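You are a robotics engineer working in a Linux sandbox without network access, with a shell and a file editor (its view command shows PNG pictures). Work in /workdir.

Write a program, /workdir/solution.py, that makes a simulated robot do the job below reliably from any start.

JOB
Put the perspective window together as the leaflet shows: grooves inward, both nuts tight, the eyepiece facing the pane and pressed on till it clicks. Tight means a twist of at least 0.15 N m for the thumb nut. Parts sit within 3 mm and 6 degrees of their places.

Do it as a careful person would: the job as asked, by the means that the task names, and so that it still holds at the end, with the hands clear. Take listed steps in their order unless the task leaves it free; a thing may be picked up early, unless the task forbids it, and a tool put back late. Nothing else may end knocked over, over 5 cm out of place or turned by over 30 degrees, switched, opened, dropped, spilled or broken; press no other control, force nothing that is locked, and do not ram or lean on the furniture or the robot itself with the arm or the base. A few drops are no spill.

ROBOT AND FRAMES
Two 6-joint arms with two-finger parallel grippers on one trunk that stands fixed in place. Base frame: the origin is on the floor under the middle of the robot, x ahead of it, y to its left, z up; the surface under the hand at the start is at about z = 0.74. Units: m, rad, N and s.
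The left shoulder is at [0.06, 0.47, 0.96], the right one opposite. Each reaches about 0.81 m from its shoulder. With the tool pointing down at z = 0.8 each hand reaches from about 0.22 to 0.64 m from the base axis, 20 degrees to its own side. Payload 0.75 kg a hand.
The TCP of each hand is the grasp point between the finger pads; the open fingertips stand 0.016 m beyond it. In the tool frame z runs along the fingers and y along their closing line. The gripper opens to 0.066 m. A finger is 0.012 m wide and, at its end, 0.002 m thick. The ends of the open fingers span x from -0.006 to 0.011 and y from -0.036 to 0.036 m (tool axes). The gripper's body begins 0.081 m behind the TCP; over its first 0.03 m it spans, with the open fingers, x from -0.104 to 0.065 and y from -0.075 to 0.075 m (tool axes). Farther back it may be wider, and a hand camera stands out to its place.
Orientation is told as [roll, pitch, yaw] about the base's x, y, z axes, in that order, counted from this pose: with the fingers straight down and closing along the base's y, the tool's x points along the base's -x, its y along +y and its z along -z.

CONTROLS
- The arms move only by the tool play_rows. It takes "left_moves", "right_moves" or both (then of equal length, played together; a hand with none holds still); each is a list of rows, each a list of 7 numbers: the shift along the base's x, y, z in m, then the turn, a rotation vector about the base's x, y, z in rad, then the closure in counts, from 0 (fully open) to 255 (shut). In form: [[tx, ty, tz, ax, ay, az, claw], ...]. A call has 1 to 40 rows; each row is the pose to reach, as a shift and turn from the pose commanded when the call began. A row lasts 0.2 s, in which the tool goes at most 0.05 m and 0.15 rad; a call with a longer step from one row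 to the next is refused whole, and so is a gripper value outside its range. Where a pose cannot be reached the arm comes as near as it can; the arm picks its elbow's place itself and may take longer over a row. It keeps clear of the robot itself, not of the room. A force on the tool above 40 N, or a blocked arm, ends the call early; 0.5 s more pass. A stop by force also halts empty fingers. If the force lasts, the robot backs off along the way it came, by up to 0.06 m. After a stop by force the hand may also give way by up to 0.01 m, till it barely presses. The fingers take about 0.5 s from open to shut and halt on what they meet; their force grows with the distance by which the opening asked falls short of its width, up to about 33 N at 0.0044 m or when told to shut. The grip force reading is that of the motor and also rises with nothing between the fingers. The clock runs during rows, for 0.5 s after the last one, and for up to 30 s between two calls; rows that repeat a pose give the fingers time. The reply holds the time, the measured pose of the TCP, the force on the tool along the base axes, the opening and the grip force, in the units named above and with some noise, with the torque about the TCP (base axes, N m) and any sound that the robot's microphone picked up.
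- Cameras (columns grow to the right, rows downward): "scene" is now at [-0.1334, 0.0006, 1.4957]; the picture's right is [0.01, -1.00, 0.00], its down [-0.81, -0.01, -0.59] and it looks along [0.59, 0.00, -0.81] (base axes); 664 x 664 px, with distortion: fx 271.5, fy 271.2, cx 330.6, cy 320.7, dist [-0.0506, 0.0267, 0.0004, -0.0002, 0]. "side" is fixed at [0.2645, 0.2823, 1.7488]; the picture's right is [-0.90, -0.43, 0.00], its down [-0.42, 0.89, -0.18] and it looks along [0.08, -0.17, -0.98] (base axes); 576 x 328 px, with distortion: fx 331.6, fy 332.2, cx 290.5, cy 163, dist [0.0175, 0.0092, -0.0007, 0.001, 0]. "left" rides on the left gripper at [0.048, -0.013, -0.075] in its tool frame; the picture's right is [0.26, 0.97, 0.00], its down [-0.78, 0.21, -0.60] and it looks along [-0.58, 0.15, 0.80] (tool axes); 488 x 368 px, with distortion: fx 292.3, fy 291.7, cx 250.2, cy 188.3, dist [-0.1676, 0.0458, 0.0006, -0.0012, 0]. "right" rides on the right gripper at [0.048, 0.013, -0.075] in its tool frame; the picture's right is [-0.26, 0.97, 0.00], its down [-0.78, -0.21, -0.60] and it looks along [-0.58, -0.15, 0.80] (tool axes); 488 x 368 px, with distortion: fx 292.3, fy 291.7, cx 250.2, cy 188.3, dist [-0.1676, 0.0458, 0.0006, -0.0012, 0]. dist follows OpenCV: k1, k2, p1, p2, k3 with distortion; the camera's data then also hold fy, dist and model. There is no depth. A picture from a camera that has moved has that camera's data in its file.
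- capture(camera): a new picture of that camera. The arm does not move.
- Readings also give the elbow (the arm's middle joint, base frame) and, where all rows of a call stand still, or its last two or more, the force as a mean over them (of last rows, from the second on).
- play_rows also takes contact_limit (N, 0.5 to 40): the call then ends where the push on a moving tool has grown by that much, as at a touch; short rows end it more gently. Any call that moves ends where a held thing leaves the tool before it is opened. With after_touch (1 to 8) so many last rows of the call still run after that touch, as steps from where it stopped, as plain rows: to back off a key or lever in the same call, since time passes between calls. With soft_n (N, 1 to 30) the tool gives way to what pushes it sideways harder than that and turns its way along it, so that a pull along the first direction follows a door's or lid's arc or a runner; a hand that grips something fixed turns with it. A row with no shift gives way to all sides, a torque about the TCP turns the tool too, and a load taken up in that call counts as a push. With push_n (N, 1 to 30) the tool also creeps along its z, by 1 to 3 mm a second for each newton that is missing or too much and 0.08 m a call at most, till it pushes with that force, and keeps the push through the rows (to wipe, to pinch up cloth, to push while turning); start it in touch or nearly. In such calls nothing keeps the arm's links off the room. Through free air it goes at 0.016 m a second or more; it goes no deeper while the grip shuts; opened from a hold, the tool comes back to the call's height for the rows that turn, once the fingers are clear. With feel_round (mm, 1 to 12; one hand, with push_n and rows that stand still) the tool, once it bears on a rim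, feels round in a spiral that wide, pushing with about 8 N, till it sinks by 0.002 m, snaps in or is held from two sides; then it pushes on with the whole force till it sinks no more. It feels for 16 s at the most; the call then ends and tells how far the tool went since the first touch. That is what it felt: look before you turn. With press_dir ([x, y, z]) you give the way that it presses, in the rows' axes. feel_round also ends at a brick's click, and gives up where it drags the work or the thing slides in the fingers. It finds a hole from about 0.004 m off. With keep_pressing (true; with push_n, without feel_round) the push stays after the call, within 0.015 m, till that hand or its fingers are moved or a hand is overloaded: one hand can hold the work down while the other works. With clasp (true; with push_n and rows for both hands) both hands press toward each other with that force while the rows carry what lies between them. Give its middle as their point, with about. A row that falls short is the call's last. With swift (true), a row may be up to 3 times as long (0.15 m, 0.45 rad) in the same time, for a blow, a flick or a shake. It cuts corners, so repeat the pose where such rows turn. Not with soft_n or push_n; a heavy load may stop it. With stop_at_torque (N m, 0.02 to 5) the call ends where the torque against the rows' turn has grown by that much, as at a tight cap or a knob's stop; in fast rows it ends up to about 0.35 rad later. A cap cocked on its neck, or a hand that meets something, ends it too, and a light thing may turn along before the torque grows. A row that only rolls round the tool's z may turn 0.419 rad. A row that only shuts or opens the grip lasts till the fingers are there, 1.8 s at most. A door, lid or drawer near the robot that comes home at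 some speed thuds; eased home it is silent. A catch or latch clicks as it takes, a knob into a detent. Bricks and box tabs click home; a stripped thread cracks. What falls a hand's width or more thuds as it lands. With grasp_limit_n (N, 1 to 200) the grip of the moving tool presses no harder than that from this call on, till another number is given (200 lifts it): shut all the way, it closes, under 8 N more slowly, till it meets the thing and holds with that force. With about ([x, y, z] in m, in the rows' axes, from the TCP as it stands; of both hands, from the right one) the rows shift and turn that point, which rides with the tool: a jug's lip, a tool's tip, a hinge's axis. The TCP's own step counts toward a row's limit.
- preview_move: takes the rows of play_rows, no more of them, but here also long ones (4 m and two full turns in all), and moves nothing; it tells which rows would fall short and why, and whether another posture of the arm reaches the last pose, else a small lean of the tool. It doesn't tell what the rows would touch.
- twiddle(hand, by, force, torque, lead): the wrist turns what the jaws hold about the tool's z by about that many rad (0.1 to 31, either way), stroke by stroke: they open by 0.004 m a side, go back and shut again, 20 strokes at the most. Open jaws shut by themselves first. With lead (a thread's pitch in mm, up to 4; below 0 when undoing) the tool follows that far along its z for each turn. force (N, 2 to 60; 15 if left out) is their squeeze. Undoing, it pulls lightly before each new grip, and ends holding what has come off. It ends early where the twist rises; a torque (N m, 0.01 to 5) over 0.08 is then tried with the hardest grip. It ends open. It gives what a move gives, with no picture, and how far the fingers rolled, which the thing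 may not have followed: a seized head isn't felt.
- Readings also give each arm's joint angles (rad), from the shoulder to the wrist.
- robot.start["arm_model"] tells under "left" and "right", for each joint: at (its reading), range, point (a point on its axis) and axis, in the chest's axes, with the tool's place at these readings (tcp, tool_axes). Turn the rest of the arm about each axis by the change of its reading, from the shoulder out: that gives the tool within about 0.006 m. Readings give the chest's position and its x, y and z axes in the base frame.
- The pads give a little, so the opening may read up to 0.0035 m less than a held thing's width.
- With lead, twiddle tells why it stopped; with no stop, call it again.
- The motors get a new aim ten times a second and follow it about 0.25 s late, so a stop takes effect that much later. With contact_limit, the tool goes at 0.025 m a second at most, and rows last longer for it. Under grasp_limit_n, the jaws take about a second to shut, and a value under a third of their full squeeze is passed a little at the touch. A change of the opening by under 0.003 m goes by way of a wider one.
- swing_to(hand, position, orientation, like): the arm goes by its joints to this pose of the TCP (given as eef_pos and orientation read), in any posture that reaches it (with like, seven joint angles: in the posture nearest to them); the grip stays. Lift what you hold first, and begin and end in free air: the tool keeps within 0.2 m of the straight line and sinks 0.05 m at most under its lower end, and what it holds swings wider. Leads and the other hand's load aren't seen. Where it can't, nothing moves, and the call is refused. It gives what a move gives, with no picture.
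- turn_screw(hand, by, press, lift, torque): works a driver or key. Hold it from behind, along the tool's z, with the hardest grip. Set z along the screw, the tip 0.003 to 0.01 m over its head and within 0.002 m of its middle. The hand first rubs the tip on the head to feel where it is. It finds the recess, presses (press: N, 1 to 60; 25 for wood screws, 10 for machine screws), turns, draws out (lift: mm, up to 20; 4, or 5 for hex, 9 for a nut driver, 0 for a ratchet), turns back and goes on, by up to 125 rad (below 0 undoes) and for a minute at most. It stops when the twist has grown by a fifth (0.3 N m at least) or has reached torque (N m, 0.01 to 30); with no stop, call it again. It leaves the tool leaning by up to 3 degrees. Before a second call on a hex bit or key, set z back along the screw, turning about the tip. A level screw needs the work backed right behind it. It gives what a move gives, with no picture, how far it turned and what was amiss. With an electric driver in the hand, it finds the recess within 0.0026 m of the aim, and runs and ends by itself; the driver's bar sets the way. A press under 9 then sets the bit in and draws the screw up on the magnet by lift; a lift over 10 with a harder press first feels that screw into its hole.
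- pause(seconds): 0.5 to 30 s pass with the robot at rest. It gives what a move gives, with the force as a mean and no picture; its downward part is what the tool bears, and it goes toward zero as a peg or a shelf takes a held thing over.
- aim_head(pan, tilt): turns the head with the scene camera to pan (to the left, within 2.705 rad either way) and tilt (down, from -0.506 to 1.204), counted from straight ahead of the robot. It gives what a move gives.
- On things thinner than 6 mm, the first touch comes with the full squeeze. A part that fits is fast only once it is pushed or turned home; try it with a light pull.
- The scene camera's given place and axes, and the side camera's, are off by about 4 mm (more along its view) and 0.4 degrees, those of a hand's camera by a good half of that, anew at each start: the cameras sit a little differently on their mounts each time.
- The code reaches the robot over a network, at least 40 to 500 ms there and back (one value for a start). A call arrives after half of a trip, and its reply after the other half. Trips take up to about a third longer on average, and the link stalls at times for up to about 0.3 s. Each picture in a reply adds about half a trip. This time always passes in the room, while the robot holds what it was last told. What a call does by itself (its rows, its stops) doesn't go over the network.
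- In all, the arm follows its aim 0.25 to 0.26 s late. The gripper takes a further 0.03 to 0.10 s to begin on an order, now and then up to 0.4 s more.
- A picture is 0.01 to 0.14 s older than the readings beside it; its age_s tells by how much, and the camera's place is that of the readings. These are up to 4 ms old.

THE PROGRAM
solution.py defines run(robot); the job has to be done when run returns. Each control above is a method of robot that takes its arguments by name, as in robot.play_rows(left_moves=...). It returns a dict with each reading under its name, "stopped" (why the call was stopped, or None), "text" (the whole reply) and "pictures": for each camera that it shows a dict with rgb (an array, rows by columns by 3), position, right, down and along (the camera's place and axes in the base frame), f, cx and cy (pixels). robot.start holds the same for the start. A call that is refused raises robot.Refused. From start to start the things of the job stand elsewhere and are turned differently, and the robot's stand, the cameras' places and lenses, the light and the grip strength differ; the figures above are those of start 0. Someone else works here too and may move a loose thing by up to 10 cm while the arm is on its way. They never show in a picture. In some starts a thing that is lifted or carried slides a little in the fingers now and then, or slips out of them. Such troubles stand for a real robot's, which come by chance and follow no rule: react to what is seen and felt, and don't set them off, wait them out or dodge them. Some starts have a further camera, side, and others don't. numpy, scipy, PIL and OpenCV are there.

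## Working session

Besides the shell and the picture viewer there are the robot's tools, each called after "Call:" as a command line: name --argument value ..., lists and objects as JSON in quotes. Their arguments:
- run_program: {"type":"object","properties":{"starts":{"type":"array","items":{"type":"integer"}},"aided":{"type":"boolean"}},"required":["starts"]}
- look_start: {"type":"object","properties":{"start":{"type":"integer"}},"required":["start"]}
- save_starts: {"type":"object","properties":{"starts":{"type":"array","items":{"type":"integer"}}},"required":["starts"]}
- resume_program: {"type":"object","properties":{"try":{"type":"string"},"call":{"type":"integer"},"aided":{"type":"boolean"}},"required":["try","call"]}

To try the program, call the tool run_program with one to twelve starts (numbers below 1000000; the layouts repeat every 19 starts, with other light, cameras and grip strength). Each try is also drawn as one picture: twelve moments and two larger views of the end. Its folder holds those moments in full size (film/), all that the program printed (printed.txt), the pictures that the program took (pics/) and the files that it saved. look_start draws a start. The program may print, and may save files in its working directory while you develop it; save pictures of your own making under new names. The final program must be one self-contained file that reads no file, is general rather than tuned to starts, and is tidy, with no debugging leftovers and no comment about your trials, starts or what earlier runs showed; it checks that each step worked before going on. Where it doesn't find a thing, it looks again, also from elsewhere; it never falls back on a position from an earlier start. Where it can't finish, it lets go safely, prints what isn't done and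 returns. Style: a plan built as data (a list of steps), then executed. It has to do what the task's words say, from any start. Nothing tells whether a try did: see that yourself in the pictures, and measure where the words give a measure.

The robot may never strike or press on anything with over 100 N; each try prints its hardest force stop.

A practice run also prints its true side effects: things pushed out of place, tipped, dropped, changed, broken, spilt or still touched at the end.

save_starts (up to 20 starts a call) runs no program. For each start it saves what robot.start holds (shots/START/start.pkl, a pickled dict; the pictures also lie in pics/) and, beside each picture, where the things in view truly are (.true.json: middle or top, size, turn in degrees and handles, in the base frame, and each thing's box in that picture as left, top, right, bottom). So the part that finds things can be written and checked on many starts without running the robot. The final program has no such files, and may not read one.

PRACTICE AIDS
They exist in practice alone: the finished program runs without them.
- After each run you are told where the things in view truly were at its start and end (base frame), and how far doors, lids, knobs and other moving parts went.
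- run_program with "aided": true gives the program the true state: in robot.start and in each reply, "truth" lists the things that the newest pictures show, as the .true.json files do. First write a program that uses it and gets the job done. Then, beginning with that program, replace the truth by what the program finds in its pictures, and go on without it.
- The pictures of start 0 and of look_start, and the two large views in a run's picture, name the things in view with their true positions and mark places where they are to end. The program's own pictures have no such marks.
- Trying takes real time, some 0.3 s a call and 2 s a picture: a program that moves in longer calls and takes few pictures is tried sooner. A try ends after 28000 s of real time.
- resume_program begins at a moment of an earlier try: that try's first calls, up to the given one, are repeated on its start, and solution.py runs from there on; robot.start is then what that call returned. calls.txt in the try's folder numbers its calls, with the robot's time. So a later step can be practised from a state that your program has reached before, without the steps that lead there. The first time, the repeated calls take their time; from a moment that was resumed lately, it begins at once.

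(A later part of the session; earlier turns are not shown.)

View /tmp/m.png

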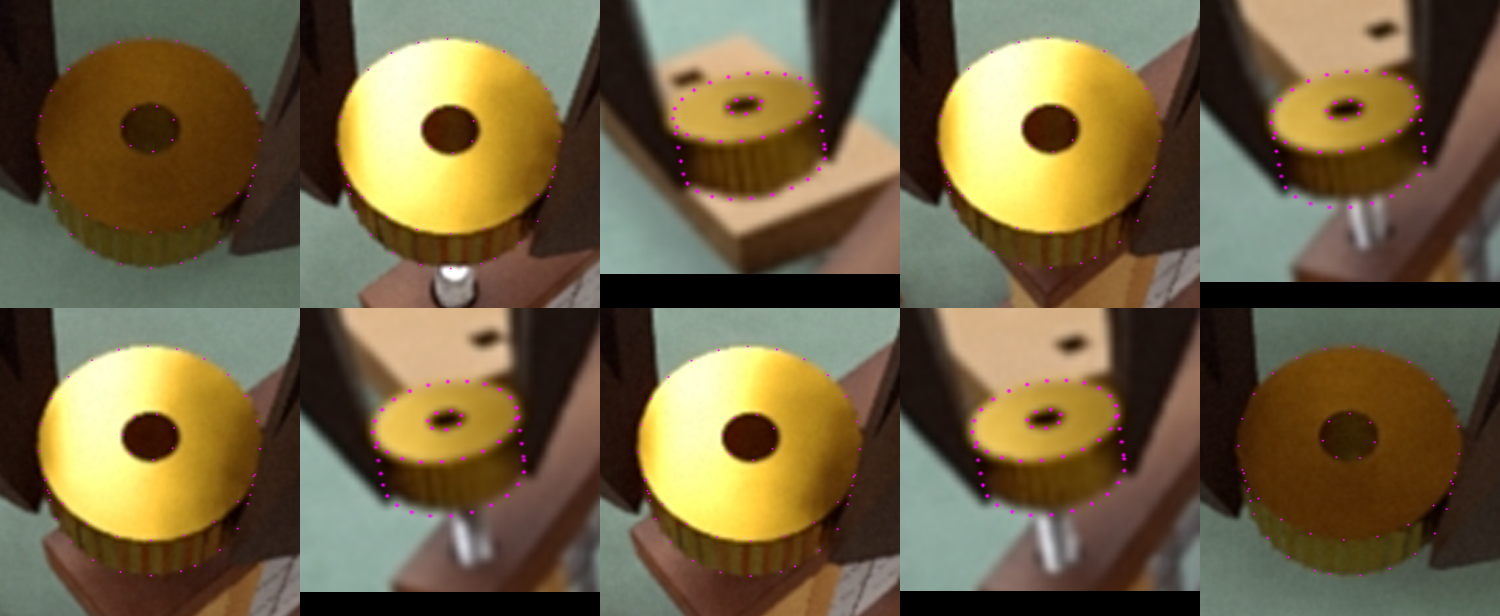

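```bash
cd /workdir && wc -l src/*.py dev/*.py && cat dev/build.sh
```

```text
   128 src/01_geometry.py
    68 src/02_kinematics.py
   126 src/03_shape.py
   114 src/04_parts.py
   132 src/05_view.py
   219 src/06_world.py
   172 src/07_arm.py
   116 src/08_search.py
   233 src/09_job.py
   155 src/10_hands.py
   198 src/11_fitting.py
   215 src/12_layout.py
   116 src/13_plan.py
    77 dev/aid.py
    29 dev/base0.py
    16 dev/cal1.py
    16 dev/cal2.py
    27 dev/cal3.py
    17 dev/cal4.py
    17 dev/cal5.py
    13 dev/calls.py
    11 dev/cam.py
    14 dev/det0.py
    31 dev/det1.py
    12 dev/det2.py
    17 dev/det3.py
    34 dev/det4.py
    12 dev/det5.py
    10 dev/ed.py
    20 dev/full.py
    12 dev/id1.py
    13 dev/id2.py
     9 dev/id3.py
    72 dev/k0.py
    43 dev/kin.py
    14 dev/mont.py
     0 dev/null.py
    42 dev/off.py
    43 dev/plan0.py
    21 dev/plan1.py
    12 dev/plot.py
     5 dev/refit.py
    24 dev/see.py
    21 dev/slides.py
   122 dev/vis0.py
    42 dev/x1.py
    13 dev/x10.py
    17 dev/x11.py
    20 dev/x12.py
    18 dev/x13.py
    19 dev/x14.py
    11 dev/x15.py
    19 dev/x2.py
    22 dev/x3.py
    37 dev/x4.py
    30 dev/x5.py
    12 dev/x6.py
    14 dev/x7.py
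    31 dev/x8.py
    22 dev/x9.py
  3145 total
#!/bin/bash
# build.sh script [checkpoint file]  -> solution.py (dev build)
cd /workdir; cat src/*.py dev/aid.py $1 > solution.py
python - "$2" <<'P' >> solution.py
import sys,zlib,base64,re
f=sys.argv[1]
print('CK=',repr((base64.b85encode(zlib.compress(open(f,'rb').read())),int(re.search(r'ck_(\d+)_',f)[1]),re.search(r'ck_\d+_(.*)\.pkl',f)[1])) if f else None)
P
python -c "import solution"
```

```bash
cd /workdir && cat src/01_geometry.py src/02_kinematics.py src/03_shape.py src/04_parts.py
```

```text
"""Puts the perspective window together.

Every picture is matched against edge models of the parts. One Kalman filter holds the
poses of the parts together with each arm's joint offsets and camera mount, so the hands
are steered by where they truly are and not by where they are read.
"""
import itertools
from dataclasses import dataclass

import cv2
import numpy as np
from scipy.spatial import ConvexHull
from scipy.spatial.distance import cdist
from scipy.spatial.transform import Rotation

TABLE = 0.74
SIDES = ('left', 'right')
MATE = {'left': 'right', 'right': 'left'}
UP = np.array([0.0, 0.0, 1.0])
FINGERS_DOWN = np.diag([-1.0, 1.0, -1.0])


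class Trouble(Exception):
    """A step did not work out."""


# ---------------------------------------------------------------- poses

def rot(vector):
    return cv2.Rodrigues(np.array(vector, float))[0]


def rotvec(matrix):
    return Rotation.from_matrix(matrix[:3, :3]).as_rotvec()


def pose(place=(0, 0, 0), axes=None):
    m = np.eye(4)
    m[:3, 3] = place
    if axes is not None:
        m[:3, :3] = axes
    return m


def spin(axis, angle):
    i, j = (axis + 1) % 3, (axis + 2) % 3
    m = np.zeros(np.shape(angle) + (3, 3))
    m[..., axis, axis] = 1
    m[..., i, i] = m[..., j, j] = np.cos(angle)
    m[..., j, i] = np.sin(angle)
    m[..., i, j] = -np.sin(angle)
    return m


def flat(x, y, z, yaw=0.0):
    """An upright pose, or a stack of them."""
    x, y, yaw = np.broadcast_arrays(x, y, yaw)
    m = np.zeros(x.shape + (4, 4))
    m[..., :3, :3], m[..., 0, 3], m[..., 1, 3], m[..., 2, 3], m[..., 3, 3] = spin(2, yaw), x, y, z, 1
    return m


def turned(count, period=2 * np.pi):
    return flat(0, 0, 0, np.arange(count) * period / count)


def inv(m):
    return pose(-m[:3, :3].T @ m[:3, 3], m[:3, :3].T)


def apply(m, points):
    return np.asarray(points) @ m[:3, :3].T + m[:3, 3]


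def apply_each(poses, points):
    return points @ poses[..., :3, :3].swapaxes(-1, -2) + poses[..., None, :3, 3]


def nudge(six):
    return pose(six[:3], rot(six[3:]))


def between(a, b):
    """Shift and turn that lead from pose a to pose b, in the axes of a."""
    m = inv(a) @ b
    return np.r_[m[:3, 3], rotvec(m)]


def blend(a, b, share):
    return a @ nudge(between(a, b) * share)


def raised(m, height):
    return pose((0, 0, height)) @ m


def adjoint(m):
    axes, out = m[:3, :3], np.zeros((6, 6))
    out[:3, :3] = out[3:, 3:] = axes
    out[:3, 3:] = np.cross(m[:3, 3], axes.T).T
    return out


def yaw_of(m):
    return np.arctan2(m[..., 1, 0], m[..., 0, 0])


def bearing(way):
    return np.arctan2(way[..., 1], way[..., 0])


def wrap(angle, period=2 * np.pi):
    return (angle + period / 2) % period - period / 2


def norm(v):
    return np.linalg.norm(v, axis=-1)


def grid(*ranges):
    return np.stack(np.meshgrid(*(np.arange(*r) for r in ranges)), -1).reshape(-1, len(ranges))


def tool_axes(yaw, lean=0.0):
    """Fingers down, leaning by `lean` toward the direction `yaw` and closing across it."""
    return spin(2, yaw) @ spin(1, -lean) @ FINGERS_DOWN


# ---------------------------------------------------------------- the arms' build

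UPPER_ARM, FOREARM, HAND = 0.30585, 0.3000, 0.19975
CRANK = 0.1985
SHOULDER = {'left': np.array([0.06, 0.47, 0.96]), 'right': np.array([0.06, -0.47, 0.96])}
LENS = {'left': (0.048, -0.013, -0.075), 'right': (0.048, 0.013, -0.075)}
JOINT_LOW = np.array([-2.2, -1.5, 0.42, -2.6, 0.25, -2.95])
JOINT_HIGH = np.array([2.2, 1.15, 2.85, 2.6, 2.12, 2.95])
FLANGE = np.array([[0.0, 0, 1], [0, 1, 0], [-1, 0, 0]])
OPEN = 0.066


def chain(side, q):
    """Elbow, wrist, tool pose and the six joint axes; q may be a stack of postures."""
    q = np.asarray(q)
    waist = spin(2, q[..., 0])
    upper = waist @ spin(1, q[..., 1] + CRANK - np.pi / 2)
    fore = upper @ spin(1, q[..., 2] - CRANK)
    rolled = fore @ spin(0, q[..., 3])
    bent = rolled @ spin(1, q[..., 4])
    elbow = SHOULDER[side] + upper[..., 0] * UPPER_ARM
    wrist = elbow + fore[..., 0] * FOREARM
    tool = np.zeros(q.shape[:-1] + (4, 4))
    tool[..., :3, :3] = bent @ spin(0, q[..., 5]) @ FLANGE
    tool[..., :3, 3] = wrist + bent[..., 0] * HAND
    tool[..., 3, 3] = 1
    axes = (waist[..., 2], waist[..., 1], waist[..., 1], fore[..., 0], rolled[..., 1], bent[..., 0])
    return elbow, wrist, tool, axes


def forward(side, q):
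    return chain(side, q)[2]


def joint_twists(side, q):
    elbow, wrist, _, axes = chain(side, q)
    points = (SHOULDER[side], SHOULDER[side], elbow, wrist, wrist, wrist)
    return np.vstack([np.cross(points, axes).T, np.transpose(axes)])


def solve(side, tool):
    """The elbow-up posture for a tool pose, or for a stack of them."""
    w = tool[..., :3, 3] - tool[..., :3, 2] * HAND - SHOULDER[side]
    cos = (np.sum(w * w, -1) - UPPER_ARM ** 2 - FOREARM ** 2) / (2 * UPPER_ARM * FOREARM)
    bend = np.arccos(np.clip(cos, -1, 1))
    waist = np.arctan2(w[..., 1], w[..., 0])
    rise = (np.arctan2(w[..., 2], norm(w[..., :2]))
            + np.arctan2(FOREARM * np.sin(bend), UPPER_ARM + FOREARM * np.cos(bend)))
    m = spin(1, rise - bend) @ spin(2, -waist) @ tool[..., :3, :3]
    roll = np.arctan2(m[..., 1, 2], -m[..., 2, 2])
    pitch = np.arccos(np.clip(m[..., 0, 2], -1, 1))
    m = spin(1, -pitch) @ spin(0, -roll) @ m
    return np.stack([waist, np.pi / 2 - rise - CRANK, bend + CRANK, roll, pitch,
                     np.arctan2(m[..., 2, 1], m[..., 1, 1])], -1)


def slack(q):
    """How far a posture is from the nearest joint limit; negative when out of reach."""
    return np.minimum(q - JOINT_LOW, JOINT_HIGH - q).min(-1)


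def strain(q):
    """A cost that grows as a posture nears its limits, and is infinite beyond them."""
    gaps = np.minimum(q - JOINT_LOW, JOINT_HIGH - q)
    cost = np.sum((1 - gaps / [0.3, 0.3, 0.5, 0.3, 0.35, 0.3]).clip(0) ** 2, -1) + 0.1 * q[..., 3] ** 2 + 0.02 * q[..., 5] ** 2
    return np.where(gaps.min(-1) > 0, cost, np.inf)


# ---------------------------------------------------------------- shapes

class Shape:
    """A thing in its own frame: points on its edges, and the convex solids that it is made of.

    An edge point is a row of place, direction and the way to its darker side (zero if unknown).
    """

    def __init__(self, step=0.003):
        self.step, self.marks = step, np.zeros((0, 9))
        self.solids, self.rods, self.bars, self.boxes = [], [], [], []

    def mark(self, points, tangents, darker=0.0):
        self.marks = np.vstack([self.marks, np.hstack(np.broadcast_arrays(points, tangents, darker))])
        return self

    def line(self, a, b, step=None, darker=0.0):
        a, b = np.array(a, float), np.array(b, float)
        count = max(3, int(norm(b - a) / (step or self.step)))
        return self.mark(np.linspace(a, b, count + 2)[1:-1], (b - a) / norm(b - a), darker)

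    def loop(self, corners, step=None, dark=0):
        """Corners counter-clockwise from above; dark is 1 if the inside is darker, -1 if lighter."""
        for a, b in zip(np.roll(corners, 1, 0), corners):
            self.line(a, b, step, dark * np.cross(UP, b - a) / norm(b - a))
        return self

    def rect(self, x, y, z, step=None, dark=0):
        return self.loop([(x[0], y[0], z), (x[1], y[0], z), (x[1], y[1], z), (x[0], y[1], z)], step, dark)

    def block(self, x, y, z):
        low, high = np.transpose([x, y, z])
        self.solids.append((np.vstack([np.eye(3), -np.eye(3)]), np.r_[high, -low]))
        self.boxes.append((low, high))
        return self

    def box(self, x, y, z, step=None):
        self.rect(x, y, z[0], step).rect(x, y, z[1], step)
        for a in x:
            for b in y:
                self.line((a, b, z[0]), (a, b, z[1]), step)
        return self.block(x, y, z)

    def ring(self, centre, radius, axis=2, count=20, dark=0):
        spokes = self.spokes(axis, count)
        return self.mark(centre + radius * spokes, np.cross(np.eye(3)[axis], spokes), -dark * spokes)

    def bar(self, a, b, half):
        """A thin dark bar from a to b, of which only the outline shows."""
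        self.bars.append((np.array(a, float), np.array(b, float), np.array(half)))
        return self

    @staticmethod
    def spokes(axis, count):
        angle = (np.arange(count) + 0.5) * 2 * np.pi / count
        return np.roll(np.c_[np.cos(angle), np.sin(angle), 0 * angle], axis + 1, 1)

    def rod(self, foot, radius, length, axis=2, count=20, rims=(0, 1)):
        foot, along = np.array(foot, float), np.eye(3)[axis]
        for end in rims:
            self.ring(foot + along * length * end, radius, axis, count)
        planes = np.vstack([self.spokes(axis, 16), along, -along])
        self.solids.append((planes, planes @ foot + np.r_[np.full(16, radius * 0.985), length, 0]))
        self.boxes.append((foot - radius * (1 - along), foot + radius * (1 - along) + along * length))
        self.rods.append((foot, along, radius, length))
        return self

    def hull(self, corners):
        planes = np.unique(ConvexHull(corners).equations.round(7), axis=0)
        self.solids.append((planes[:, :3], -planes[:, 3]))
        return self

    def edges(self, eye):
        """All edge points, with the outlines of rods and bars as seen from eye. A grid seen edge-on has none."""
        seen = Shape(0.0015)
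        if self.bars and abs(eye[1]) < 0.33 * norm(eye - self.marks[:, :3].mean(0)):
            return seen.marks
        for foot, along, radius, length in self.rods:
            out = eye - foot - along * ((eye - foot) @ along)
            far = norm(out)
            if far > 1.5 * radius:
                across = np.cross(along, out / far) * np.sqrt(1 - (radius / far) ** 2)
                for sign in (1, -1):
                    start = foot + radius * (out * radius / far ** 2 + sign * across)
                    seen.line(start, start + along * length)
        for a, b, half in self.bars:
            across = np.cross(b - a, eye - a)
            for side in (across / norm(across), -across / norm(across)):
                seen.line(a + np.sign(side) * half, b + np.sign(side) * half, 0.0035, -side)
        return np.vstack([self.marks, seen.marks])

    def hides(self, points, eye, grow=-0.0002):
        hidden = np.zeros(len(points), bool)
        for planes, limits in self.solids:
            rate = (eye - points) @ planes.T
            rate[abs(rate) < 1e-12] = 1e-12
            share = (limits + grow - points @ planes.T) / rate
            hidden |= np.where(rate < 0, share, 0).max(1).clip(0) < np.where(rate > 0, share, 1).min(1).clip(None, 1)
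        return hidden

    def distance(self, points):
        """Distance from points to the boxes round the solids; negative inside."""
        low, high = np.transpose(self.boxes, (1, 0, 2))
        over = np.maximum(low - points[..., None, :], points[..., None, :] - high)
        return (norm(over.clip(0)) + over.max(-1).clip(None, 0)).min(-1)

    def core(self, count):
        """Points spread through the solids."""
        rng = np.random.default_rng(0)
        points = np.vstack([rng.uniform(low, high, (int(np.prod(np.sort(high - low)[1:]) * 2e6) + 1, 3)) for low, high in self.boxes])
        if self.solids:
            points = points[np.any([(points @ planes.T < limits).all(1) for planes, limits in self.solids], 0)]
        return rng.permutation(points)[:count]

    def skin(self, step=0.012):
        """Points along the edges of the boxes round the solids."""
        wire = Shape(step)
        for low, high in self.boxes:
            wire.box(*zip(low, high)).mark(np.array(list(itertools.product(*zip(low, high)))), 0.0)
        return wire.marks[:, :3]


def span(half, middle=0.0):
    return middle - half, middle + half


BASE_TOP, MORTISE_X, MORTISE_Y, SIGHT_Y = 0.022, 0.076, 0.048, -0.052
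TENON, UPRIGHT_TOP, STUD_TOP, STUD_X = 0.014, 0.134, 0.155, -0.003
STUD_SPREAD = MORTISE_X - STUD_X
PANE_HEIGHT, RAIL_THICK, NUT_HEIGHT, POST_TOP, PIN_TOP = 0.119, 0.010, 0.014, 0.048, 0.058


def base_shape():
    s = Shape().box(span(0.105), span(0.078), (0, BASE_TOP))
    s.rect(span(0.008), span(0.040), BASE_TOP + 0.0002, dark=-1)
    s.rect(span(0.00525), span(0.00525, SIGHT_Y), BASE_TOP, 0.0015, 1)
    for x in span(MORTISE_X):
        s.rect(span(0.00675, x), span(0.00675, MORTISE_Y), BASE_TOP, 0.0015, 1)
    return s


def upright_shape():
    """The groove is in the face toward +x."""
    s = Shape().block(span(0.01), span(0.01), (TENON, UPRIGHT_TOP)).box(span(0.0065), span(0.0065), (0, TENON), 0.002)
    s.rect(span(0.01), span(0.01), TENON, 0.002)
    top = ((0.01, 0.004), (0.01, 0.01), (-0.01, 0.01), (-0.01, -0.01), (0.01, -0.01), (0.01, -0.004), (0.003, -0.004), (0.003, 0.004))
    s.loop([(x, y, UPRIGHT_TOP) for x, y in top], 0.0015)
    for sign in (1, -1):
        s.line((0.01, sign * 0.0023, TENON), (0.01, sign * 0.0023, UPRIGHT_TOP - 0.008), darker=(0, -sign, 0))
        for x in span(0.01):
            s.line((x, sign * 0.01, TENON), (x, sign * 0.01, UPRIGHT_TOP))
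    return s.rod((STUD_X, 0, UPRIGHT_TOP), 0.0029, STUD_TOP - UPRIGHT_TOP, count=10, rims=(1,))


def pane_shape():
    s = Shape(0.006).box(span(0.0725), span(0.002), (0, PANE_HEIGHT))
    s.solids.clear()
    for k in range(-3, 4):
        s.bar((0.02 * k, 0, 0.001), (0.02 * k, 0, PANE_HEIGHT - 0.001), (0.0006, 0.0021, 0))
    for z in PANE_HEIGHT / 2 + 0.02 * np.arange(-2, 3):
        s.bar((-0.07, 0, z), (0.07, 0, z), (0, 0.0021, 0.0006))
    return s


def rail_shape():
    s = Shape().box(span(0.092), span(0.01), (0, RAIL_THICK), 0.0025)
    for x in span(MORTISE_X - STUD_X):
        s.ring((x, 0, RAIL_THICK), 0.00375, count=14, dark=1)
    return s


def rest_shape():
    s = Shape().box(span(0.07), span(0.022), (0, 0.004))
    for x in span(0.05):
        s.box(span(0.005, x), span(0.022), (0.004, 0.014))
    return s


def post_shape():
    s = Shape(0.0015).box(span(0.008), span(0.008), (TENON, POST_TOP)).box(span(0.005), span(0.005), (0, TENON))
    return s.rod((0, 0, POST_TOP), 0.004, 0.009, count=16)


def eyepiece_shape():
    """The disc faces along y."""
    return Shape().rod((0, 0, 0), 0.009, 0.013, count=30).rod((0, -0.003, 0.026), 0.014, 0.006, axis=1, count=44)


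def nut_shape():
    s = Shape().rod((0, 0, 0.003), 0.0125, NUT_HEIGHT - 0.003, count=44).block(span(0.006), span(0.006), (0, 0.003))
    return s.ring((0, 0, NUT_HEIGHT), 0.003, count=14, dark=1)


def leaflet_shape():
    """A board that leans back from its foot toward +y."""
    s = Shape()
    for k in range(9):
        s.block(span(0.21), (0.015 * k, 0.015 * k + 0.02), (0.03 * k, 0.03 * k + 0.03))
    return s


SHAPES = {'leaflet': leaflet_shape(), 'base': base_shape(), 'upright': upright_shape(), 'pane': pane_shape(), 'rail': rail_shape(),
          'nut': nut_shape(), 'post': post_shape(), 'eyepiece': eyepiece_shape(), 'rail rest': rest_shape(),
          'upright holder': Shape().box(span(0.08), span(0.04), (0, 0.022)).rect(span(0.00675, 0.055), span(0.00675), 0.022, 0.0015, 1),
          'pane holder': Shape().box(span(0.085), span(0.04), (0, 0.026))}


def finger_shape(sign):
    s = Shape()
    for sections in ((((-0.0055, 0.0075), (0, 0.003), 0.0165), ((-0.021, 0.02), (0.003, 0.024), -0.036)),
                     (((-0.02, 0.023), (0.004, 0.028), -0.034), ((-0.024, 0.027), (0.007, 0.031), -0.043),
                      ((-0.024, 0.021), (0.003, 0.031), -0.072))):
        s.hull([(x, sign * y, z) for xs, ys, z in sections for x in xs for y in ys])
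    return s


FINGERS = {sign: finger_shape(sign) for sign in (1, -1)}
PALM = (Shape().block(span(0.024), span(0.079), (-0.098, -0.072)).block((-0.11, -0.02), span(0.032), (-0.14, -0.088))
        .block(span(0.03), span(0.03), (-0.23, -0.098)).block((0.02, 0.06), span(0.026), (-0.096, -0.074)))
TRUNK = Shape().block((-0.3, 0.182), span(0.6), (0.78, 0.832))
for middle in span(0.47):
    TRUNK.block(span(0.085, 0.06), span(0.085, middle), (0.832, 0.93))


def hand_shapes(width, whole):
    """What of a hand can cover things in a picture, with poses in the tool's frame."""
    return [(shape, pose((0, sign * width / 2, 0))) for sign, shape in FINGERS.items()] + [(PALM, np.eye(4))] * whole


def hand_balls(width):
    """Balls that fill a hand: rows of centre and radius in the tool's frame."""
    balls = [(x, y, -0.085, 0.017) for x in span(0.012) for y in np.linspace(-0.066, 0.066, 7)]
    balls += [(0.048, y, -0.085, 0.015) for y in span(0.013)] + [(-0.082, y, -0.11, 0.028) for y in span(0.012)]
    balls += [(-0.045, 0, -0.122, 0.03), (0, 0, -0.122, 0.032), (0, 0, -0.16, 0.036)]
    for z, half, thick in ((0.015, 0.007, 0.003), (0.007, 0.007, 0.006), (-0.002, 0.008, 0.009), (-0.014, 0.01, 0.014),
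                           (-0.028, 0.013, 0.022), (-0.043, 0.014, 0.03), (-0.06, 0.011, 0.03)):
        balls += [(x, y, z, thick / 2) for x in span(half, 0.002) for y in span((width + thick) / 2)]
    return np.array(balls)
```

```bash
cd /workdir && cat src/05_view.py src/06_world.py
```

```text
# ---------------------------------------------------------------- pictures

def merit(found):
    return found['fit'] - 0.004 * found['surprise']


def recognised(found):
    return bool(found) and found['fit'] > 0.45 and found['surprise'] < 30 and found['count'] > 25


class View:
    """One picture with its lens; `m` is always a thing's pose in the camera's frame."""

    def __init__(self, camera, picture):
        self.camera, self.rgb = camera, np.asarray(picture['rgb'])
        self.focal = np.array([picture['f'], picture.get('fy', picture['f'])])
        self.centre = np.array([picture['cx'], picture['cy']])
        self.dist = np.array(picture.get('dist', np.zeros(5)), float)
        axes = np.array([picture[k] for k in ('right', 'down', 'along')], float).T
        self.given = pose(picture['position'], Rotation.from_matrix(axes).as_matrix())
        self.size = np.array(self.rgb.shape[1::-1])
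        mix = np.array([[0.33, 0.34, 0.33], [1.1, -1.1, 0], [0.3, 0.3, -0.6]], np.float32)
        tones = cv2.GaussianBlur(self.rgb.astype(np.float32) @ mix.T, (0, 0), 0.7)
        self.slopes = cv2.Scharr(tones, -1, 1, 0) / 32, cv2.Scharr(tones, -1, 0, 1) / 32

    def pixels(self, points):
        depth = np.maximum(points[..., 2], 1e-3)
        x, y = points[..., 0] / depth, points[..., 1] / depth
        r2 = np.minimum(x * x + y * y, 4)
        k1, k2, p1, p2 = self.dist[:4]
        scale = 1 + r2 * (k1 + k2 * r2) + 2 * (p2 * x + p1 * y)
        return np.stack([(x * scale + p2 * r2) * self.focal[0] + self.centre[0],
                         (y * scale + p1 * r2) * self.focal[1] + self.centre[1]], -1)

    def shows(self, points, blockers=()):
        """Which points, in the camera's frame, lie in the picture and are not covered."""
        uv = self.pixels(points)
        ok = (points[:, 2] > 0.02) & (uv > 3).all(1) & (uv < self.size - 4).all(1)
        for shape, m, grow in blockers:
            back = inv(m)
            ok[ok] = ~shape.hides(apply(back, points[ok]), back[:3, 3], grow)
        return ok

    def outline(self, shape, m, blockers, every=1):
        """The edge points in sight; for each its normal in the picture, and 1 or -1 if that points to the dark."""
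        marks = shape.edges(inv(m)[:3, 3])[::every]
        marks = marks[self.shows(apply(m, marks[:, :3]), [(shape, m, -0.0002), *blockers])]
        points = marks[:, :3]
        uv = self.pixels(apply(m, points))
        run, darker = (self.pixels(apply(m, points + way * 1e-4)) - uv for way in (marks[:, 3:6], marks[:, 6:]))
        normals = run[:, ::-1] * [-1, 1] / (norm(run)[:, None] + 1e-12)
        return points, np.c_[normals, np.sign(np.sum(normals * darker, 1))]

    def rates(self, m, points):
        """How the points move in the picture per unit of shift and turn of their thing."""
        uv = self.pixels(apply(m, points))
        return uv, np.stack([self.pixels(apply(m @ nudge(e), points)) - uv for e in np.eye(6) * 1e-5], -1) / 1e-5

    def contrast(self, uv, normals):
        """Strength of an edge across each normal, at several pixels for each."""
        gx, gy = (cv2.remap(g, uv.astype(np.float32), None, cv2.INTER_LINEAR) for g in self.slopes)
        nx, ny, dark = normals.astype(np.float32).T[:, :, None, None]
        across = gx * nx + gy * ny
        return np.maximum(norm(across) - 0.7 * norm(gy * nx - gx * ny), 0) * ((across * dark)[..., 0] <= 0)

    def nearest_edges(self, uv, normals, reach):
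        steps = np.arange(-int(2 * reach) - 2, int(2 * reach) + 3) * 0.5
        g = self.contrast(uv[:, None] + steps[:, None] * normals[:, None, :2], normals)
        inner = g[:, 1:-1]
        strength = np.where((inner >= g[:, :-2]) & (inner > g[:, 2:]), inner ** 2 / (inner ** 2 + 16), 0)
        i, j = np.arange(len(g)), (strength * np.exp(-(steps[1:-1] / reach) ** 2)).argmax(1)
        a, b, c = g[i, j], g[i, j + 1], g[i, j + 2]
        return steps[j + 1] + 0.25 * np.clip((a - c) / np.minimum(a - 2 * b + c, -1e-6), -1, 1), strength[i, j]

    def refine(self, shape, m, expected, trust, blockers, reaches):
        """Draws the model onto the nearest edges. Gives the pose, its information and the share that fits."""
        for reach in reaches:
            points, normals = self.outline(shape, m, blockers)
            if len(points) < 12:
                return None
            uv, rates = self.rates(m, points)
            jac = np.einsum('ni,nij->nj', normals[:, :2], rates)
            offset, strength = self.nearest_edges(uv, normals, reach)
            prior, step = between(expected, m), np.zeros(6)
            for _ in range(3):
                weight = strength / (1 + ((offset - jac @ step) / (0.35 * reach)) ** 2) ** 2
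                weight *= 1 / (0.25 + weight.sum() / 250)
                info = jac.T @ (jac * weight[:, None])
                step = np.linalg.solve(info + trust, jac.T @ (weight * offset) - trust @ prior)
            m = m @ nudge(step)
        miss = offset - jac @ step
        return {'pose': m, 'info': info, 'pull': jac.T @ (weight * miss), 'count': len(miss),
                'fit': float(np.mean(strength * (abs(miss) < 0.9)))}

    def locate(self, shape, expected, cov, blockers):
        """The best match of a shape among the poses that the covariance allows."""
        points, normals = self.outline(shape, expected, blockers)
        if len(points) < 12:
            return None
        trust = np.linalg.inv(cov)
        some = slice(None, None, 1 + len(points) // 160)
        uv, rates = self.rates(expected, points[some])
        root = np.linalg.cholesky(cov)
        _, spread, modes = np.linalg.svd((rates @ root).reshape(-1, 6) / np.sqrt(len(uv)), full_matrices=False)
        starts = [expected]
        if spread[0] > 1.0:
            modes = modes[spread > 0.6]
            rng = np.random.default_rng(0)
            draws = rng.normal(0, 1.25, (int(np.clip(np.prod(np.maximum(2.5 * spread, 1)) * 12, 60, 4000)), len(modes)))
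            shifts = rates @ root @ modes.T

            def rating(draws):
                g = self.contrast(uv[:, None] + (shifts @ draws.T).transpose(0, 2, 1), normals[some])
                return (g / (g + 5)).mean(0) - 0.004 * np.sum(draws ** 2, 1)

            for _ in range(2):
                best = draws[np.argsort(-rating(draws))[:30]]
                draws = np.repeat(best, 20, 0)
                draws = np.vstack([best, draws + rng.normal(0, 1, draws.shape) * 1.2 / spread[:len(modes)].clip(2)])
            picks = []
            for draw in draws[np.argsort(-rating(draws))[:150]]:
                if len(picks) < 3 and all(norm((draw - p) * spread[:len(modes)]) > 2.5 for p in picks):
                    picks.append(draw)
            starts = [expected @ nudge(root @ modes.T @ p) for p in picks]
        found = [self.refine(shape, m, expected, trust, blockers, (3, 2.5, 2, 1.5, 1.5)) for m in starts]
        found = [f for f in found if f]
        for f in found:
            off = between(expected, f['pose'])
            f['surprise'], f['spread'] = float(off @ trust @ off), spread[0]
        return max(found, key=merit, default=None)


# ---------------------------------------------------------------- what is known

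JOINT_ERROR = np.array([0.018, 0.012, 0.016, 0.035, 0.04, 0.045])


class Thing:
    """A part or fixture. It rides on its parent: None (the room), a hand's name or another thing."""

    def __init__(self, name):
        self.name, self.kind = name, name.rstrip(' 12')
        self.shape = SHAPES[self.kind]
        self.core = self.shape.core(80)
        self.parent, self.anchor, self.found = None, np.eye(4), False
        self.vague = False  # found by its colour, with its turn still unknown


class World:
    """Kalman filter over joint offsets, camera mounts and the poses of things."""

    def __init__(self, things):
        self.things = {name: Thing(name) for name in things}
        keys = ['left', 'right', 'left lens', 'right lens', 'scene lens', 'shake', *self.things]
        self.slot = {key: slice(6 * i, 6 * i + 6) for i, key in enumerate(keys)}
        self.x, self.cov = np.zeros(6 * len(keys)), np.zeros((6 * len(keys),) * 2)
        self.readings, self.widths, self.mounts = {}, {}, {}
        for side in SIDES:
            self.forget(side, JOINT_ERROR)
            self.forget(side + ' lens', (0.0018, 0.0018, 0.003, 0.004, 0.004, 0.004))
        self.forget('scene lens', (0.004, 0.004, 0.008, 0.007, 0.007, 0.007))

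    def forget(self, key, sigma):
        s = self.slot[key]
        self.x[s] = self.cov[s, :] = self.cov[:, s] = 0
        self.loosen(key, sigma)

    def loosen(self, key, sigma):
        s = self.slot[key]
        self.cov[s, s] += np.diag(np.square(sigma))

    def unsettle(self, name, about, sigma):
        """A thing may have shifted and turned by sigma, in the axes and about the origin of a pose in the room."""
        s, lever = self.slot[name], adjoint(inv(self.where(name)) @ about)
        self.cov[s, s] += lever @ np.diag(np.square(sigma)) @ lever.T

    def offsets(self, side):
        return self.x[self.slot[side]]

    def frame(self, key):
        """Pose of a hand or thing in the room, and its twist per unit of each unknown."""
        if key is None:
            return np.eye(4), np.zeros((6, len(self.x)))
        if key in SIDES:
            q = self.readings[key] + self.offsets(key)
            jac = np.zeros((6, len(self.x)))
            jac[:, self.slot[key]] = joint_twists(key, q)
            return forward(key, q), jac
        thing = self.things[key]
        return self.extend(*self.frame(thing.parent), thing.anchor, key)

    def extend(self, m, jac, anchor, key):
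        m = m @ anchor @ nudge(self.x[self.slot[key]])
        jac[:, self.slot[key]] += adjoint(m)
        return m, jac

    def root(self, name):
        parent = self.things[name].parent
        return self.root(parent) if parent in self.things else name

    def known(self):
        return [t for t in self.things.values() if self.things[self.root(t.name)].found]

    def missing(self):
        return [t.name for t in self.things.values() if t.parent is None and not t.found]

    def lose(self, name):
        self.things[name].parent, self.things[name].found = None, False

    def where(self, key):
        return self.frame(key)[0]

    def eye(self, view):
        if view.camera in SIDES:
            lens = self.extend(*self.frame(view.camera), self.mounts[view.camera], view.camera + ' lens')
        else:
            lens = self.extend(*self.frame(None), view.given, 'scene lens')
        return self.extend(*lens, np.eye(4), 'shake')

    def mount(self, side):
        return self.mounts[side] @ nudge(self.x[self.slot[side + ' lens']])

    @staticmethod
    def relative(a, b):
        return inv(a[0]) @ b[0], adjoint(inv(b[0])) @ (b[1] - a[1])

    def doubt(self, a, b):
        """Standard deviations of b's pose relative to a, in b's axes."""
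        jac = self.relative(self.frame(a), self.frame(b))[1]
        return np.sqrt(np.diag(jac @ self.cov @ jac.T))

    def put(self, name, parent, m, sigma):
        """Starts afresh with a thing at pose m on its parent."""
        thing = self.things[name]
        thing.parent, thing.anchor, thing.found = parent, m, True
        self.forget(name, sigma)

    def hand_over(self, name, parent):
        """The thing stays where it is but rides on another parent from now on."""
        m, jac = self.relative(self.frame(parent), self.frame(name))
        s, change = self.slot[name], np.eye(len(self.x))
        change[s] = jac
        self.cov = change @ self.cov @ change.T
        self.things[name].parent, self.things[name].anchor, self.x[s] = parent, m, 0

    def fuse(self, model, measured, info, pull=0.0):
        """Takes in a measured relative pose; model() gives the predicted one and its rates."""
        before = self.x.copy()
        for _ in range(3):
            m, jac = model()
            gain = self.cov @ jac.T @ np.linalg.inv(np.eye(6) + info @ jac @ self.cov @ jac.T)
            self.x = before + gain @ (pull + info @ (between(m, measured) + jac @ (self.x - before)))
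        self.cov = self.cov - gain @ info @ jac @ self.cov
        self.cov = (self.cov + self.cov.T) / 2

    def constrain(self, parent, name, m, sigma):
        """Takes in that a thing lies at m from its parent, as far as sigma says."""
        self.fuse(lambda: self.relative(self.frame(parent), self.frame(name)), m, np.diag(1 / np.square(sigma)))

    def blockers(self, view, but=None, things=True):
        back = inv(self.eye(view)[0])
        found = [(t.shape, back @ self.where(t.name), -0.0002) for t in self.known() if things and t.name != but]
        for side in SIDES:
            tool = back @ self.where(side)
            found += [(shape, tool @ m, 0.001) for shape, m in hand_shapes(self.widths[side], side != view.camera)]
        return found

    def in_sight(self, view):
        """For each known thing, the share of it that a picture shows past the hands."""
        back, hands = inv(self.eye(view)[0]), self.blockers(view, things=False)
        return {t: view.shows(apply(back @ self.where(t.name), t.core), hands).mean() for t in self.known() if t.kind != 'leaflet'}

    def match(self, view, name, turn=np.eye(4)):
        m, jac = self.relative(self.eye(view), self.frame(name))
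        jac = adjoint(inv(turn)) @ jac
        cov = jac @ self.cov @ jac.T + np.diag([1e-9] * 3 + [1e-7] * 3)
        return view.locate(self.things[name].shape, m @ turn, cov, self.blockers(view, name))

    def turn(self, name, turn):
        """Takes a thing's frame to be turned, and keeps what is known about its place."""
        thing, s, change = self.things[name], self.slot[name], np.eye(len(self.x))
        thing.anchor, self.x[s], change[s, s] = thing.anchor @ nudge(self.x[s]) @ turn, 0, adjoint(inv(turn))
        self.cov = change @ self.cov @ change.T

    def accept(self, view, name, found):
        self.fuse(lambda: self.relative(self.eye(view), self.frame(name)), found['pose'], found['info'], found['pull'])

    def foresee(self, view, q, name, against):
        """The variances of a thing's pose against another after a picture from the posture q."""
        side, now = view.camera, self.readings[view.camera]
        wanted = self.relative(self.frame(against), self.frame(name))[1]
        self.readings[side], cov, keys = q - self.offsets(side), self.cov.copy(), {name, against} & set(self.things)
        for key in keys:
            cov[self.slot[key], self.slot[key]] += np.diag([0.002] * 3 + [0.02] * 3) ** 2
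        for key in keys:
            m, jac = self.relative(self.eye(view), self.frame(key))
            points, normals = view.outline(self.things[key].shape, m, self.blockers(view, key), 3)
            if len(points) > 10:
                rows = np.einsum('ni,nij->nj', normals[:, :2], view.rates(m, points)[1])
                info = rows.T @ rows / (0.25 + len(rows) / 120)
                cov = cov - cov @ jac.T @ np.linalg.solve(np.eye(6) + info @ jac @ cov @ jac.T, info @ jac @ cov)
        self.readings[side] = now
        return np.diag(wanted @ cov @ wanted.T)

    def new_picture(self):
        self.forget('shake', (0.0002, 0.0002, 0.0003, 0.001, 0.001, 0.0007))
        for name in self.things:
            self.loosen(name, (0.0001, 0.0001, 0.00003, 0.0003, 0.0003, 0.001))

    # Room to move

    def carried(self, side):
        return [t for t in self.things.values() if t.parent == side]

    def body(self, side, postures, width, load=()):
        """Centres (posture, ball, xyz) and radii of the balls that fill an arm and its load."""
        elbow, wrist, tool, _ = chain(side, postures)
        balls = np.vstack([hand_balls(width)] + [np.c_[points, 0 * points[:, 0]] for points in load])
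        hand = apply_each(tool, balls[:, :3])
        fore = np.linspace(wrist, elbow, 7, axis=1)
        return np.hstack([hand, fore]), np.r_[balls[:, 3], np.full(7, 0.045)]

    def load(self, side):
        back = inv(self.where(side))
        return [apply(back @ self.where(t.name), t.shape.skin()) for t in self.carried(side)]

    def obstacles(self, ignore=()):
        things = [t for t in self.known() if t.name not in ignore and t.parent not in SIDES]
        return [(TRUNK, np.eye(4))] + [(t.shape, self.where(t.name)) for t in things]

    def clearance(self, side, postures, width=None, load=None, obstacles=None, other=None):
        """For each posture, the least gap between the arm with its load and anything else.

        `other` holds the postures of the other arm to keep away from; its present one if left out.
        """
        width = self.widths[side] if width is None else width
        centres, radii = self.body(side, np.reshape(postures, (-1, 6)), width, self.load(side) if load is None else load)
        gaps = centres[..., 2] - TABLE
        low, high = centres.min((0, 1)), centres.max((0, 1))
        for shape, m in self.obstacles() if obstacles is None else obstacles:
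            if norm(np.maximum(low - m[:3, 3], m[:3, 3] - high).clip(0)) < np.abs(shape.boxes).max() * 1.8 + 0.08:
                gaps = np.minimum(gaps, shape.distance(apply(inv(m), centres)))
        gaps = (gaps - radii).min(1)
        mate = MATE[side]
        for q in [self.readings[mate] + self.offsets(mate)] if other is None else other:
            theirs, sizes = self.body(mate, [q], self.widths[mate], self.load(mate))
            apart = cdist(centres.reshape(-1, 3), theirs[0]) - sizes
            gaps = np.minimum(gaps, (apart.min(1).reshape(len(centres), -1) - radii).min(1) - 0.02)
        return gaps
```

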